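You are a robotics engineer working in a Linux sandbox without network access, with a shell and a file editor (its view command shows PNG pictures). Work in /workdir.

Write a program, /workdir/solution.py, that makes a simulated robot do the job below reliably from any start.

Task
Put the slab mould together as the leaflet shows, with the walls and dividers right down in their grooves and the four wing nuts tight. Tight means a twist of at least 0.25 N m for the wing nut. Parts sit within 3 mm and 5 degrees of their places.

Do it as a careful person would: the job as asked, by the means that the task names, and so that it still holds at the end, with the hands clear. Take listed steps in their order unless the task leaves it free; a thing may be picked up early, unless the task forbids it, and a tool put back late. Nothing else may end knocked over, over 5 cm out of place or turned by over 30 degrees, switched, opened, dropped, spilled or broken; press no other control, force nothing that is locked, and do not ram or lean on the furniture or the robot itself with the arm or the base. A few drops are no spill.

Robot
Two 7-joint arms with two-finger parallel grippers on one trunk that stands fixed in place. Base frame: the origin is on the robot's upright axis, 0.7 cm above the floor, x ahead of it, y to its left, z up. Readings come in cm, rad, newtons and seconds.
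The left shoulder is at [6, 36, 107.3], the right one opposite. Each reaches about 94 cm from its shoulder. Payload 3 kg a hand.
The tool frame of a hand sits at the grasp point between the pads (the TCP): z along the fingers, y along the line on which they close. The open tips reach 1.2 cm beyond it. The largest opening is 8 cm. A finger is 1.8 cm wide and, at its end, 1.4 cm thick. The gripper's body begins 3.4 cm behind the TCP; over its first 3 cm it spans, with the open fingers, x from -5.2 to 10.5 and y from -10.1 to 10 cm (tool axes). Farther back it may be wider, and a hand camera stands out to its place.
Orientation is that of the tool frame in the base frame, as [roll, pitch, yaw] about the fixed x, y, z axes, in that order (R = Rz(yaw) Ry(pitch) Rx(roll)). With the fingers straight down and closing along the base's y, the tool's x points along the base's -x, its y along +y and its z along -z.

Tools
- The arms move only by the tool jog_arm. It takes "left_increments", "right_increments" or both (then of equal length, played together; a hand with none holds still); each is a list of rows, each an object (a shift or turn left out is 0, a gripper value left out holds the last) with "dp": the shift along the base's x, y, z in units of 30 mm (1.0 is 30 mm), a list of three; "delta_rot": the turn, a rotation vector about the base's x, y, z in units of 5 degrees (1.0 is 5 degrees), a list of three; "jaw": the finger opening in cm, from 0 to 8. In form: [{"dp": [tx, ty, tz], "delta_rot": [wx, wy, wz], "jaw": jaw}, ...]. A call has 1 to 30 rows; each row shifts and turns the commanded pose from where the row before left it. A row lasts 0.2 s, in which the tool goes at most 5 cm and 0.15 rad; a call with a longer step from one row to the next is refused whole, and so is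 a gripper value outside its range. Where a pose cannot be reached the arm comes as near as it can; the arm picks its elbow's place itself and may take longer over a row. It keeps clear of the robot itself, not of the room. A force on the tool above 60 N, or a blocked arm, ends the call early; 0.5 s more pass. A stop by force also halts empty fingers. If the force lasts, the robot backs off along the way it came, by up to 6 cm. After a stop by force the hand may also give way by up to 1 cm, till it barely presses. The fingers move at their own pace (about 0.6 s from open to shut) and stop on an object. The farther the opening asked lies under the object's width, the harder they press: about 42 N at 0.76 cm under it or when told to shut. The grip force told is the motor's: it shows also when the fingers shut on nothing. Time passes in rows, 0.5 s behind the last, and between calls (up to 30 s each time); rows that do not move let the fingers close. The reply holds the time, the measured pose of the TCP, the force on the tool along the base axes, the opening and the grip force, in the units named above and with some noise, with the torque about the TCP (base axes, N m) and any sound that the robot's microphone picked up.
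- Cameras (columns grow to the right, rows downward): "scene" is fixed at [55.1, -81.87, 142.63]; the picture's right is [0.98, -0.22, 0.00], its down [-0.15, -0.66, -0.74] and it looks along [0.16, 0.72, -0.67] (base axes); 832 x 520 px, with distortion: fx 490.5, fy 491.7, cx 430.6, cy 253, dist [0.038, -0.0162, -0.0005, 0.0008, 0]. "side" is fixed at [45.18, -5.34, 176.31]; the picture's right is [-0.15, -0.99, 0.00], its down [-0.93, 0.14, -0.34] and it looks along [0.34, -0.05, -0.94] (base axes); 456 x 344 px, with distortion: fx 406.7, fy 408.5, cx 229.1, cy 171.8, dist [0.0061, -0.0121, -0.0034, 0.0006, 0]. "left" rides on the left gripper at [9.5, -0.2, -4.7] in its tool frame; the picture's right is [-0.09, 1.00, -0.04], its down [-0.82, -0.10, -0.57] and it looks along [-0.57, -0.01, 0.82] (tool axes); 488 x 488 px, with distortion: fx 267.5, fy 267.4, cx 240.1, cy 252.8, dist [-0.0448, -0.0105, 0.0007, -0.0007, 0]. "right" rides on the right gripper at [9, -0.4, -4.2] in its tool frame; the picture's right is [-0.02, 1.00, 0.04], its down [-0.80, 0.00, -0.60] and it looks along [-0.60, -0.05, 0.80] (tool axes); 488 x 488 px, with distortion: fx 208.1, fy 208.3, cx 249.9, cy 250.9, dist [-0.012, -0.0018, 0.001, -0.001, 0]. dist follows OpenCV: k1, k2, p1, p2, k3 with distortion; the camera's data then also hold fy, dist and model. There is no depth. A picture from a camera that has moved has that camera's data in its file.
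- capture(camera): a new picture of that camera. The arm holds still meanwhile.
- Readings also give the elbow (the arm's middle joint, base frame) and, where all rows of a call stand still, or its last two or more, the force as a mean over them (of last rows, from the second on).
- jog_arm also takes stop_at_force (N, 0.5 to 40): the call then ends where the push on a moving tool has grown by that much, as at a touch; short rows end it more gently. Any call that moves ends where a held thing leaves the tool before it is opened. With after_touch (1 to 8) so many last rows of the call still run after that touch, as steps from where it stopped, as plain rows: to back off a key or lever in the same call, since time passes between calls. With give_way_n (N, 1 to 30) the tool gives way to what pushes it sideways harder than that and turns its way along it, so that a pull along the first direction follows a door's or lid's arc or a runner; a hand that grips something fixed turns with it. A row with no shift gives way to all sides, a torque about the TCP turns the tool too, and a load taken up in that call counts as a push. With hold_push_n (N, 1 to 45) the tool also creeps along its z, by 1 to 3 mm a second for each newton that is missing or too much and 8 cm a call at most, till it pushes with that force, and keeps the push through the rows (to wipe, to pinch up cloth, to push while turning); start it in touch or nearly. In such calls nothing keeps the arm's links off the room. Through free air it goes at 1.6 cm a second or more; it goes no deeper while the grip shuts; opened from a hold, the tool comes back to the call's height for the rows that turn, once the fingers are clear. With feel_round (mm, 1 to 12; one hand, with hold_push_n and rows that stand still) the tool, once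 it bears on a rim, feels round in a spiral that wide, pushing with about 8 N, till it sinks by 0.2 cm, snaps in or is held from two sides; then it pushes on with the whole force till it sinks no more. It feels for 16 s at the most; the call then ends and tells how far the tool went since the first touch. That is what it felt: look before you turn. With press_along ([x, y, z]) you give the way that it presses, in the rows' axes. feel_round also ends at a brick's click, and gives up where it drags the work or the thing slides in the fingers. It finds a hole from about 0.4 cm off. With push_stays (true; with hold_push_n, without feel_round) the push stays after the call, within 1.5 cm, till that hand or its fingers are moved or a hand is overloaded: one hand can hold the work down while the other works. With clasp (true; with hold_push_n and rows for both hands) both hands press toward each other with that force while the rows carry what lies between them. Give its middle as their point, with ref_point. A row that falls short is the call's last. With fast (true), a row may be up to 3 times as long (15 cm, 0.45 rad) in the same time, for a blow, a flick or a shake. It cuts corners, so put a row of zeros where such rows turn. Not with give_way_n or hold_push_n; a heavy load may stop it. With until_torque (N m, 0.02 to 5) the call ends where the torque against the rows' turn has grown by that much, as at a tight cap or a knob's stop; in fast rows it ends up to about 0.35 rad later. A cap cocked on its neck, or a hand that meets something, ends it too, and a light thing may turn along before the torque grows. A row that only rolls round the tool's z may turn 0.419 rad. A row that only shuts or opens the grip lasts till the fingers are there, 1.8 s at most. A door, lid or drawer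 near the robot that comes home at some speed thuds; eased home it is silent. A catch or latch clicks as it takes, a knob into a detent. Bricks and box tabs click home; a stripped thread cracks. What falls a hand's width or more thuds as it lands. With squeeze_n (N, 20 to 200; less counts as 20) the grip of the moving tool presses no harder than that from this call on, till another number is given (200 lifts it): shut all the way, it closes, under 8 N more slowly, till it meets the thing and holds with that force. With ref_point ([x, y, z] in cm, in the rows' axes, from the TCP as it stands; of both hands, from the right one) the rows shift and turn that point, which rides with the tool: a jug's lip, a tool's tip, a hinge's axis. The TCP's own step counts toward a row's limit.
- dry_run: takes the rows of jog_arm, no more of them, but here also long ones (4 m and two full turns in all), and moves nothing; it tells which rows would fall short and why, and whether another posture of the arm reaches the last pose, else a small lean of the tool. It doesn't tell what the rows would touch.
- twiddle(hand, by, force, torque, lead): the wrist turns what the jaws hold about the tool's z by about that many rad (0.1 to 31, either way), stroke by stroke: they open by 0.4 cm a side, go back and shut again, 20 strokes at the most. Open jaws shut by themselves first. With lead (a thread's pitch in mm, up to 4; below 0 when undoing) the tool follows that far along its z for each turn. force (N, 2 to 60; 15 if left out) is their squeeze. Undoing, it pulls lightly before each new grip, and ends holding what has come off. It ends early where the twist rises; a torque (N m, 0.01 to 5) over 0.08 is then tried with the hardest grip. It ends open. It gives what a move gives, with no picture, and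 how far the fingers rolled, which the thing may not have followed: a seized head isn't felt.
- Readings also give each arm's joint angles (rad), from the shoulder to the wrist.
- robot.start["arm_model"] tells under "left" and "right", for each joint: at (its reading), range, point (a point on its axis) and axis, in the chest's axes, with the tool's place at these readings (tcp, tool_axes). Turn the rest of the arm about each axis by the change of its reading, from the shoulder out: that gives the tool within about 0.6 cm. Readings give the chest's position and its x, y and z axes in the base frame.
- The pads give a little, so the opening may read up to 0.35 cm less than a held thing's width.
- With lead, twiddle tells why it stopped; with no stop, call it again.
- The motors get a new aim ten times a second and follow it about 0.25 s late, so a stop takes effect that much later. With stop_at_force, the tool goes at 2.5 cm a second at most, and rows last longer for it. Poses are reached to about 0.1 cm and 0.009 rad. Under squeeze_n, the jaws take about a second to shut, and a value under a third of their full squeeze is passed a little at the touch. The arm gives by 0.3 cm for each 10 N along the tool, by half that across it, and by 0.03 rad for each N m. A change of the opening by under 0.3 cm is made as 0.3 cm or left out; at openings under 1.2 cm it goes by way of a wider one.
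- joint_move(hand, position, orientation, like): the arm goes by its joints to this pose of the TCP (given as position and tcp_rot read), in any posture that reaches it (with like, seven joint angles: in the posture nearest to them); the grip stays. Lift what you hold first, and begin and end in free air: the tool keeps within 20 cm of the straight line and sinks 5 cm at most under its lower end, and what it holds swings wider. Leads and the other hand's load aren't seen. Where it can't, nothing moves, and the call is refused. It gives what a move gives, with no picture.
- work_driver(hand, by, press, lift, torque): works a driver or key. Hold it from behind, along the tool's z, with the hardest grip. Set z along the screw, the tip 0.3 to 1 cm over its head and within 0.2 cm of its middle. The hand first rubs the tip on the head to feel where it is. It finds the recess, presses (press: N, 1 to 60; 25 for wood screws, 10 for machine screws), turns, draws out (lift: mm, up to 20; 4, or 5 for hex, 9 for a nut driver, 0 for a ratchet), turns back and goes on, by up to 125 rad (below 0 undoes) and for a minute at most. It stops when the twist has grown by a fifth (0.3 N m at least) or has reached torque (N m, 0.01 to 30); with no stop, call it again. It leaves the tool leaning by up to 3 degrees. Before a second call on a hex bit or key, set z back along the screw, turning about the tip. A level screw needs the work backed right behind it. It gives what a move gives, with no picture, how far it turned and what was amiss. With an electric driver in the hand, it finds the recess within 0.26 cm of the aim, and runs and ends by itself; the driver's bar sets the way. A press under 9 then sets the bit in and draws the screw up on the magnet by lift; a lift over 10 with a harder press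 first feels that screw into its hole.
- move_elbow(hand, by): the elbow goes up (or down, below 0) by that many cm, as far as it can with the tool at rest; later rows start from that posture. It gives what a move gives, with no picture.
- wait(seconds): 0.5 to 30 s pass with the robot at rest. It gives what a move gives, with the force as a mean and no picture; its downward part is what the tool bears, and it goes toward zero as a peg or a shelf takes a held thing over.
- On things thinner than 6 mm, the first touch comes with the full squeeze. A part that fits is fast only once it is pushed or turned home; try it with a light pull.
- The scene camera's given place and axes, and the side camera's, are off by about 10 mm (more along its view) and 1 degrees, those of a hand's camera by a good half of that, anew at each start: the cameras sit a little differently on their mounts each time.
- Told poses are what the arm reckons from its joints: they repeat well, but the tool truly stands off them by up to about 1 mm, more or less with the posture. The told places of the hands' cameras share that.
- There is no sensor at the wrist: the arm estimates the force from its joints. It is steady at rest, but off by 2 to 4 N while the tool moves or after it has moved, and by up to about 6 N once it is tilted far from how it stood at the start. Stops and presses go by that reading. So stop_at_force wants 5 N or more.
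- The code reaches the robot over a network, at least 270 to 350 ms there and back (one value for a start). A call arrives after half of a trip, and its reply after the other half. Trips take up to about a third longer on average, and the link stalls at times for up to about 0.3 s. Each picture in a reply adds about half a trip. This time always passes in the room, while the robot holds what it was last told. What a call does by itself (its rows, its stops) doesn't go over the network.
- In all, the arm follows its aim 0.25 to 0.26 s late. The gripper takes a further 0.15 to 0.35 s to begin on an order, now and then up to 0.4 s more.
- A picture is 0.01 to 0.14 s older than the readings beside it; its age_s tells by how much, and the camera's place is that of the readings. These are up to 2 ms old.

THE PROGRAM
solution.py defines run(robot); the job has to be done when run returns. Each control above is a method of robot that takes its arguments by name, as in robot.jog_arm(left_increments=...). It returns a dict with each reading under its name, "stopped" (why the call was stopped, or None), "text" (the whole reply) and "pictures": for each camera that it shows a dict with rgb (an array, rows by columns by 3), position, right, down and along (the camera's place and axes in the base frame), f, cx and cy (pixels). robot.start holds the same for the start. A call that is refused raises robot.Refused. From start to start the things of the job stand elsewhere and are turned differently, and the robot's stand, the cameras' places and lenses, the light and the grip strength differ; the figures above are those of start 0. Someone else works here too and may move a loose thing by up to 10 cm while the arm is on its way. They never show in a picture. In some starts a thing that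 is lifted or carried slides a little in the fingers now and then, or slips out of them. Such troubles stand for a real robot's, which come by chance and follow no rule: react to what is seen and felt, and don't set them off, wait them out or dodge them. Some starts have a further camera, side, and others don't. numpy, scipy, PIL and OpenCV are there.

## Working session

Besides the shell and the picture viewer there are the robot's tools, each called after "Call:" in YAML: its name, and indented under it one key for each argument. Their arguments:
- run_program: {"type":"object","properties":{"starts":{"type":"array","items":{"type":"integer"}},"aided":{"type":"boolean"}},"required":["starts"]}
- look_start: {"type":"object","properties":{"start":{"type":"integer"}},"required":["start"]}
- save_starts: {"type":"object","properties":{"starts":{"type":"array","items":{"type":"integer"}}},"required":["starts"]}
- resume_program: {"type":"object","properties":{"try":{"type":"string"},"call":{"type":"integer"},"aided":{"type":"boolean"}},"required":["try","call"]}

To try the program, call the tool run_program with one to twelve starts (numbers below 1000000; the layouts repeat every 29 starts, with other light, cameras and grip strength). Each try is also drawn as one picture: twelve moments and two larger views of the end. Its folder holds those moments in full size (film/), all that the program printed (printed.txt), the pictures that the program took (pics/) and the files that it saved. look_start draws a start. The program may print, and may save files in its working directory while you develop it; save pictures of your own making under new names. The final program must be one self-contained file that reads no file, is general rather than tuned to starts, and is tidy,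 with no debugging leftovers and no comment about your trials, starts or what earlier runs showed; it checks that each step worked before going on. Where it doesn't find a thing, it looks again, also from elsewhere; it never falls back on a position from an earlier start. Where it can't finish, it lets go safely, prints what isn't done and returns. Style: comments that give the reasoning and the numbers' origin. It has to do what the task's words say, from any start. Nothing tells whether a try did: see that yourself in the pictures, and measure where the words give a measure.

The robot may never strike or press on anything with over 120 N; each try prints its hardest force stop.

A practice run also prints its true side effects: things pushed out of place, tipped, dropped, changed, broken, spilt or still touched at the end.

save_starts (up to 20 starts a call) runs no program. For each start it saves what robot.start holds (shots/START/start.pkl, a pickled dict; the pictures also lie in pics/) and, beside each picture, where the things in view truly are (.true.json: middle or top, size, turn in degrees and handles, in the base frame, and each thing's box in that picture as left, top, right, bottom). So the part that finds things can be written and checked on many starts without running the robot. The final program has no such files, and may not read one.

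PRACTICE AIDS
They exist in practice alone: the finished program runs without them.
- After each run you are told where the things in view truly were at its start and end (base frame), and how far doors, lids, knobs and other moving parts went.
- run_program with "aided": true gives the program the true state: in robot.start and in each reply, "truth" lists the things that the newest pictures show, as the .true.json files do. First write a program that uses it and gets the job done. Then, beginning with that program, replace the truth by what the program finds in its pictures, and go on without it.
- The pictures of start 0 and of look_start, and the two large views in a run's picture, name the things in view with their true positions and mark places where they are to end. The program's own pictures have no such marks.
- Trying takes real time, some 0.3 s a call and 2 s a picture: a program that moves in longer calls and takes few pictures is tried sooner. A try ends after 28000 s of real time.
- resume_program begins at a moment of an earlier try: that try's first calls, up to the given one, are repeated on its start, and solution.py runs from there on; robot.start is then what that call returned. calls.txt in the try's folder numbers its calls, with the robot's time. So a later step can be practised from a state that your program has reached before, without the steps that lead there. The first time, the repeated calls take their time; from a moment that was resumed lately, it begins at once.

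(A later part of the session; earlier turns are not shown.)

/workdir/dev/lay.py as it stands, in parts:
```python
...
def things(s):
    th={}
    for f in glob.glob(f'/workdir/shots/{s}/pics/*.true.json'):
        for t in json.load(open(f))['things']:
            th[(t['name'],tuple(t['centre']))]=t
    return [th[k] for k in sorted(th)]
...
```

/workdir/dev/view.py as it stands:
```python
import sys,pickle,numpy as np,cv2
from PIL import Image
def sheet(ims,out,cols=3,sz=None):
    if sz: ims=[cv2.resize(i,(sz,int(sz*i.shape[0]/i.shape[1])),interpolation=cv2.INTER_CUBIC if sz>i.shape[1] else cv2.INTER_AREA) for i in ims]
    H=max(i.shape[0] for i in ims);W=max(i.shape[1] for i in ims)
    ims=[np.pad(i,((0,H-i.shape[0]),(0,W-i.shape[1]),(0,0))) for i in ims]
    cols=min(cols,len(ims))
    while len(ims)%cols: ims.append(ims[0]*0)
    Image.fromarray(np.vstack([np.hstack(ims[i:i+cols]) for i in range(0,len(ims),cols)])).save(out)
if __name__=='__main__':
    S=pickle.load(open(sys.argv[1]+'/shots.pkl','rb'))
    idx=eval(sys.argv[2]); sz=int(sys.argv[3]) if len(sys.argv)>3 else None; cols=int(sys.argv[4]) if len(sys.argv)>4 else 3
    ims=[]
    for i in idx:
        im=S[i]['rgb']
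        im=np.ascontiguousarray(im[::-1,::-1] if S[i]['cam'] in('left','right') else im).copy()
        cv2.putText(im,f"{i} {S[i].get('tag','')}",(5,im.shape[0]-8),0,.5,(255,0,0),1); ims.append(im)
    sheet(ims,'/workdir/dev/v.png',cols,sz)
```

View /workdir/dev/v.png

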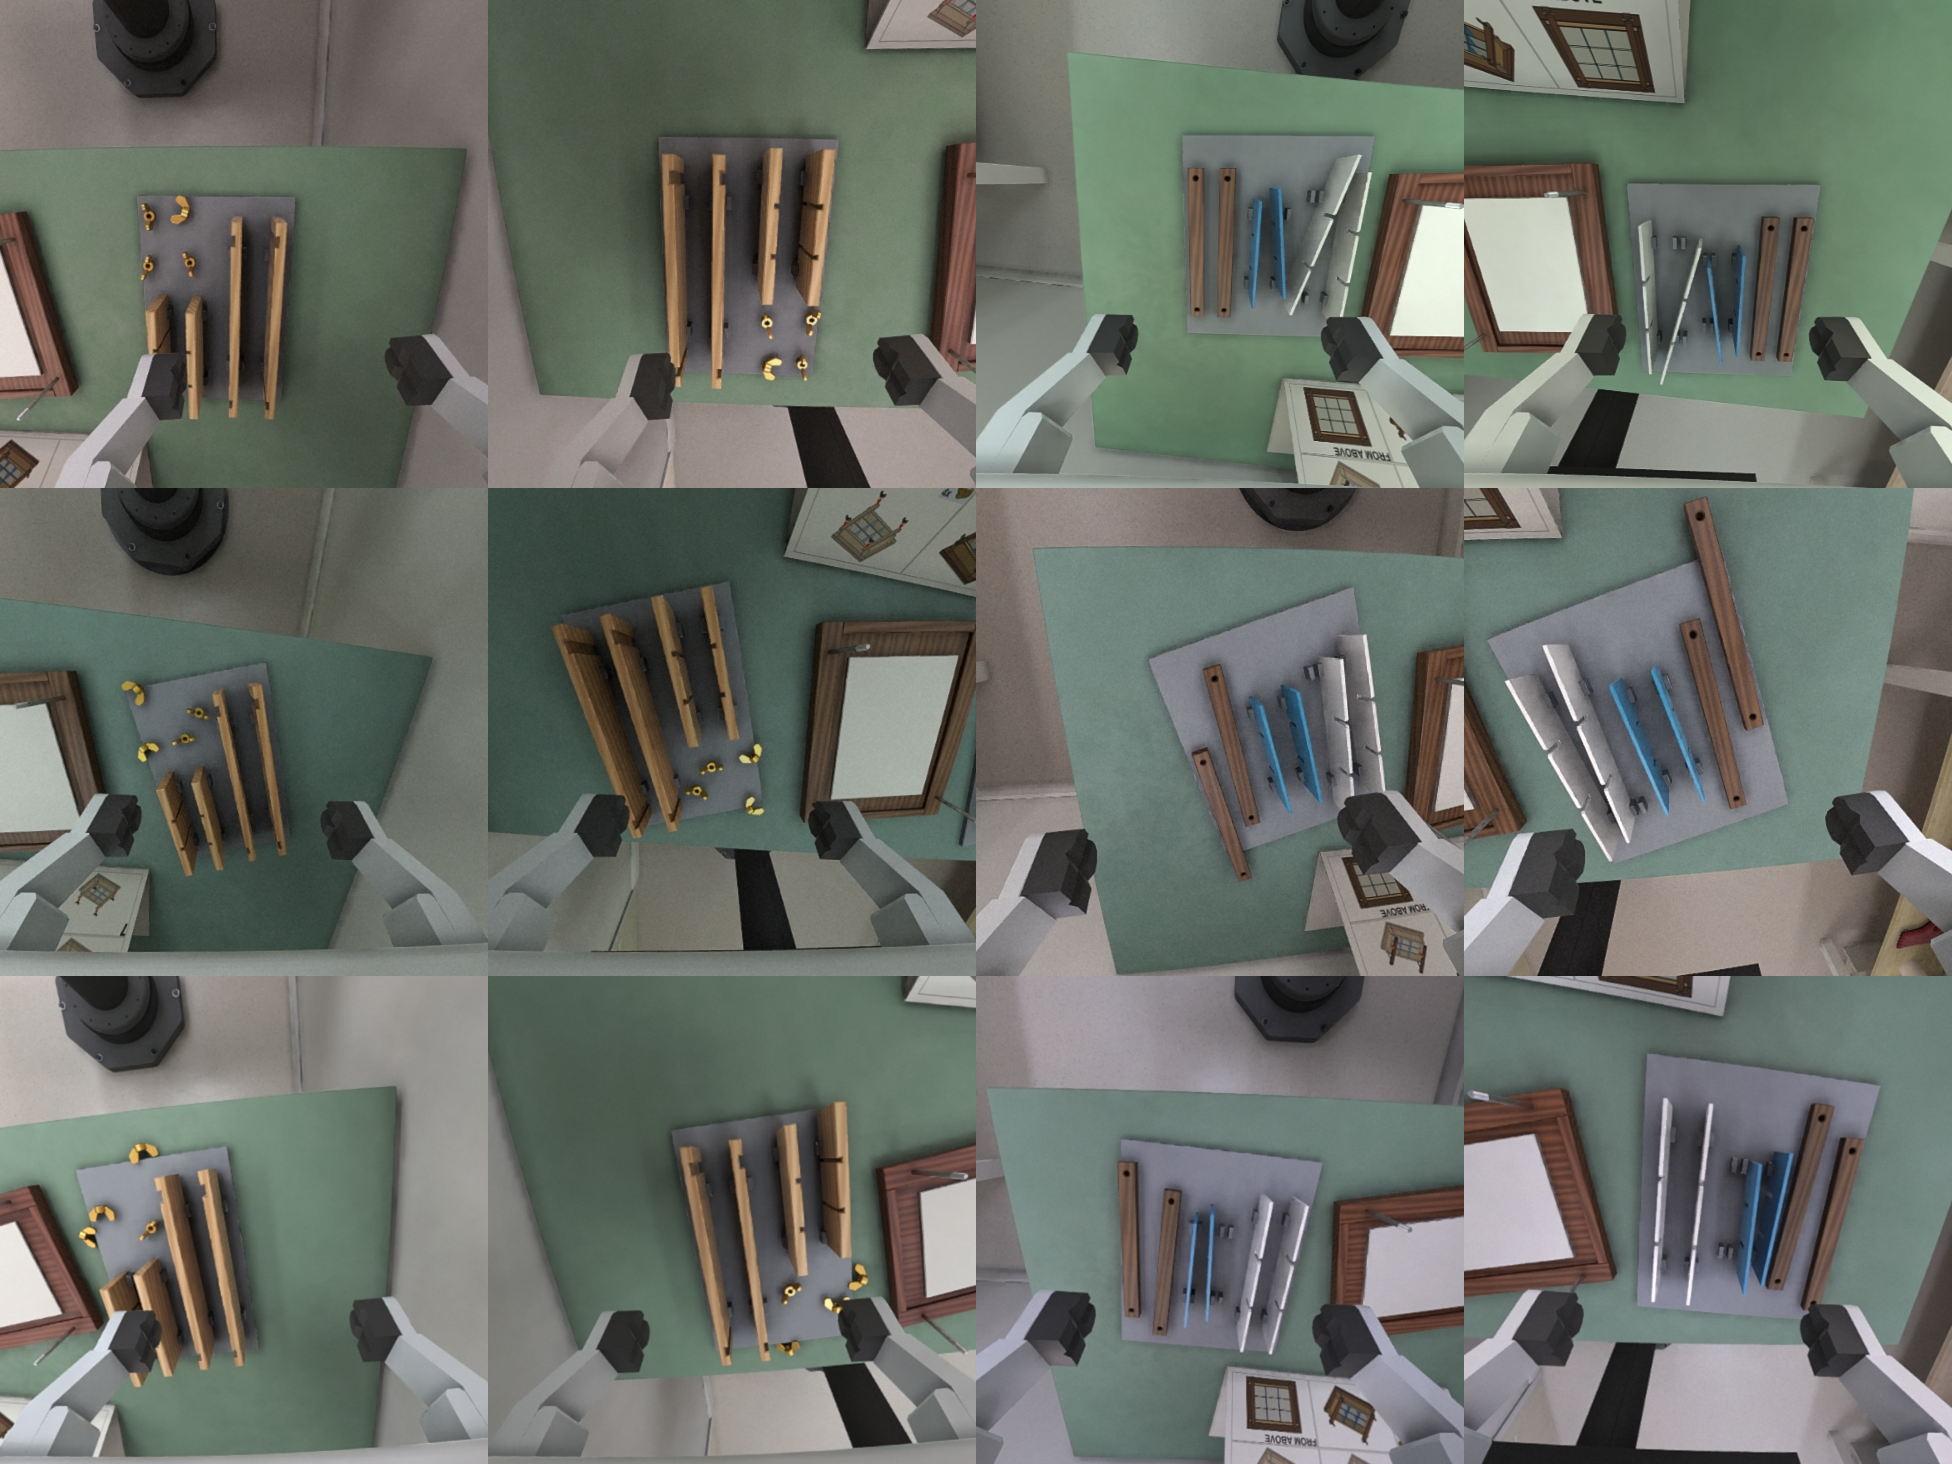

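```bash
cd /workdir && cat > /tmp/m.py <<'E'
import sys; sys.path.insert(0,'dev')
from lay import things
for s in (0,29,58,14,1000):
    print(s,[(t['name'][:7],t['centre'],t['yaw'],t['tilt']) for t in things(s)])
E
python3 /tmp/m.py; python3 dev/view.py runs/004_start0 "[2,6,9,20]" 700 2
```

```text
0 [('clamp b', [54.7, -27.5, 74.7], -95.0, 0), ('clamp b', [67.9, -49.0, 74.7], -180.0, 0), ('divider', [68.2, -39.5, 74.4], -96.0, 0), ('long mo', [77.1, 22.9, 76.9], 178.0, 0), ('long mo', [77.3, 27.8, 76.9], 178.0, 0), ('long wh', [68.9, -32.6, 76.5], 173.0, 0), ('long wh', [69.1, -29.8, 76.5], 174.0, 0), ('short b', [67.9, -42.1, 76.5], 174.0, 0), ('short b', [68.3, -38.0, 76.5], 174.0, 0), ('short m', [82.8, 17.2, 76.9], 178.0, 0), ('short m', [84.0, 12.2, 76.9], -2.0, 0), ('slab mo', [79.1, -11.7, 78.0], -95.0, 0), ('wing nu', [62.9, 9.4, 74.1], 157.0, 90), ('wing nu', [66.3, 19.0, 75.1], -111.0, 0), ('wing nu', [70.6, 11.0, 75.1], 134.0, 0), ('wing nu', [72.0, 19.4, 75.1], -122.0, 0)]
29 [('clamp b', [54.7, -27.5, 74.7], -95.0, 0), ('clamp b', [67.9, -49.0, 74.7], -180.0, 0), ('divider', [68.2, -39.5, 74.4], -96.0, 0), ('long mo', [77.1, 22.9, 76.9], 178.0, 0), ('long mo', [77.3, 27.8, 76.9], 178.0, 0), ('long wh', [68.9, -32.6, 76.5], 173.0, 0), ('long wh', [69.1, -29.8, 76.5], 174.0, 0), ('short b', [67.9, -42.1, 76.5], 174.0, 0), ('short b', [68.3, -38.0, 76.5], 174.0, 0), ('short m', [82.8, 17.2, 76.9], 178.0, 0), ('short m', [84.0, 12.2, 76.9], -2.0, 0), ('slab mo', [79.1, -11.7, 78.0], -95.0, 0), ('wing nu', [62.9, 9.3, 74.1], 156.0, 90), ('wing nu', [66.3, 19.0, 75.1], -111.0, 0), ('wing nu', [70.6, 11.0, 75.1], 134.0, 0), ('wing nu', [72.0, 19.4, 75.1], -122.0, 0)]
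58 [('clamp b', [54.7, -27.5, 74.7], -95.0, 0), ('clamp b', [67.9, -49.0, 74.7], -180.0, 0), ('long mo', [77.1, 22.9, 76.9], 178.0, 0), ('long mo', [77.3, 27.8, 76.9], 178.0, 0), ('long wh', [68.9, -32.6, 76.5], 173.0, 0), ('long wh', [69.1, -29.8, 76.5], 174.0, 0), ('short b', [67.9, -42.1, 76.5], 174.0, 0), ('short b', [68.3, -38.0, 76.5], 174.0, 0), ('short m', [82.8, 17.2, 76.9], 178.0, 0), ('short m', [84.0, 12.2, 76.9], -2.0, 0), ('slab mo', [79.1, -11.7, 78.0], -95.0, 0), ('wall bo', [77.0, 19.9, 74.4], -92.0, 0), ('wing nu', [62.8, 9.2, 74.1], 157.0, 90), ('wing nu', [66.3, 19.0, 75.1], -111.0, 0), ('wing nu', [70.6, 11.0, 75.1], 134.0, 0), ('wing nu', [72.0, 19.4, 75.1], -122.0, 0)]
14 [('clamp b', [75.4, -38.0, 75.5], 180.0, 0), ('clamp b', [78.5, -33.2, 75.5], -4.0, 0), ('long mo', [74.4, 42.0, 77.6], -175.0, 0), ('long mo', [74.8, 37.1, 77.6], -175.0, 0), ('long wh', [77.7, -21.4, 77.2], 177.0, 0), ('long wh', [77.9, -17.3, 77.2], 177.0, 0), ('short b', [76.1, -27.2, 77.2], -179.0, 0), ('short b', [77.4, -29.5, 77.2], 177.0, 0), ('short m', [81.0, 32.3, 77.6], -175.0, 0), ('short m', [82.8, 27.6, 77.6], 5.0, 0), ('slab mo', [75.7, 5.1, 78.7], -79.0, 0), ('wall bo', [75.0, 34.2, 75.1], -85.0, 0), ('wing nu', [58.8, 32.3, 74.8], 108.0, 90), ('wing nu', [66.2, 25.8, 75.6], 90.0, 90), ('wing nu', [68.6, 32.2, 75.9], -44.0, 0), ('wing nu', [69.5, 22.7, 74.8], 155.0, 90)]
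1000 [('clamp b', [75.4, -38.0, 75.5], 180.0, 0), ('clamp b', [78.5, -33.2, 75.5], -4.0, 0), ('divider', [77.5, -27.0, 75.1], -93.0, 0), ('long mo', [74.4, 42.0, 77.6], -175.0, 0), ('long mo', [74.8, 37.1, 77.6], -175.0, 0), ('long wh', [77.7, -21.4, 77.2], 177.0, 0), ('long wh', [77.9, -17.3, 77.2], 177.0, 0), ('short b', [76.1, -27.2, 77.2], -179.0, 0), ('short b', [77.4, -29.5, 77.2], 177.0, 0), ('short m', [81.0, 32.3, 77.6], -175.0, 0), ('short m', [82.8, 27.6, 77.6], 5.0, 0), ('slab mo', [75.7, 5.1, 78.7], -79.0, 0), ('wing nu', [59.0, 32.3, 74.9], 106.0, 82), ('wing nu', [66.2, 25.8, 75.6], 90.0, 90), ('wing nu', [68.6, 32.2, 75.9], -44.0, 0), ('wing nu', [69.5, 23.2, 74.8], 154.0, 89)]
```

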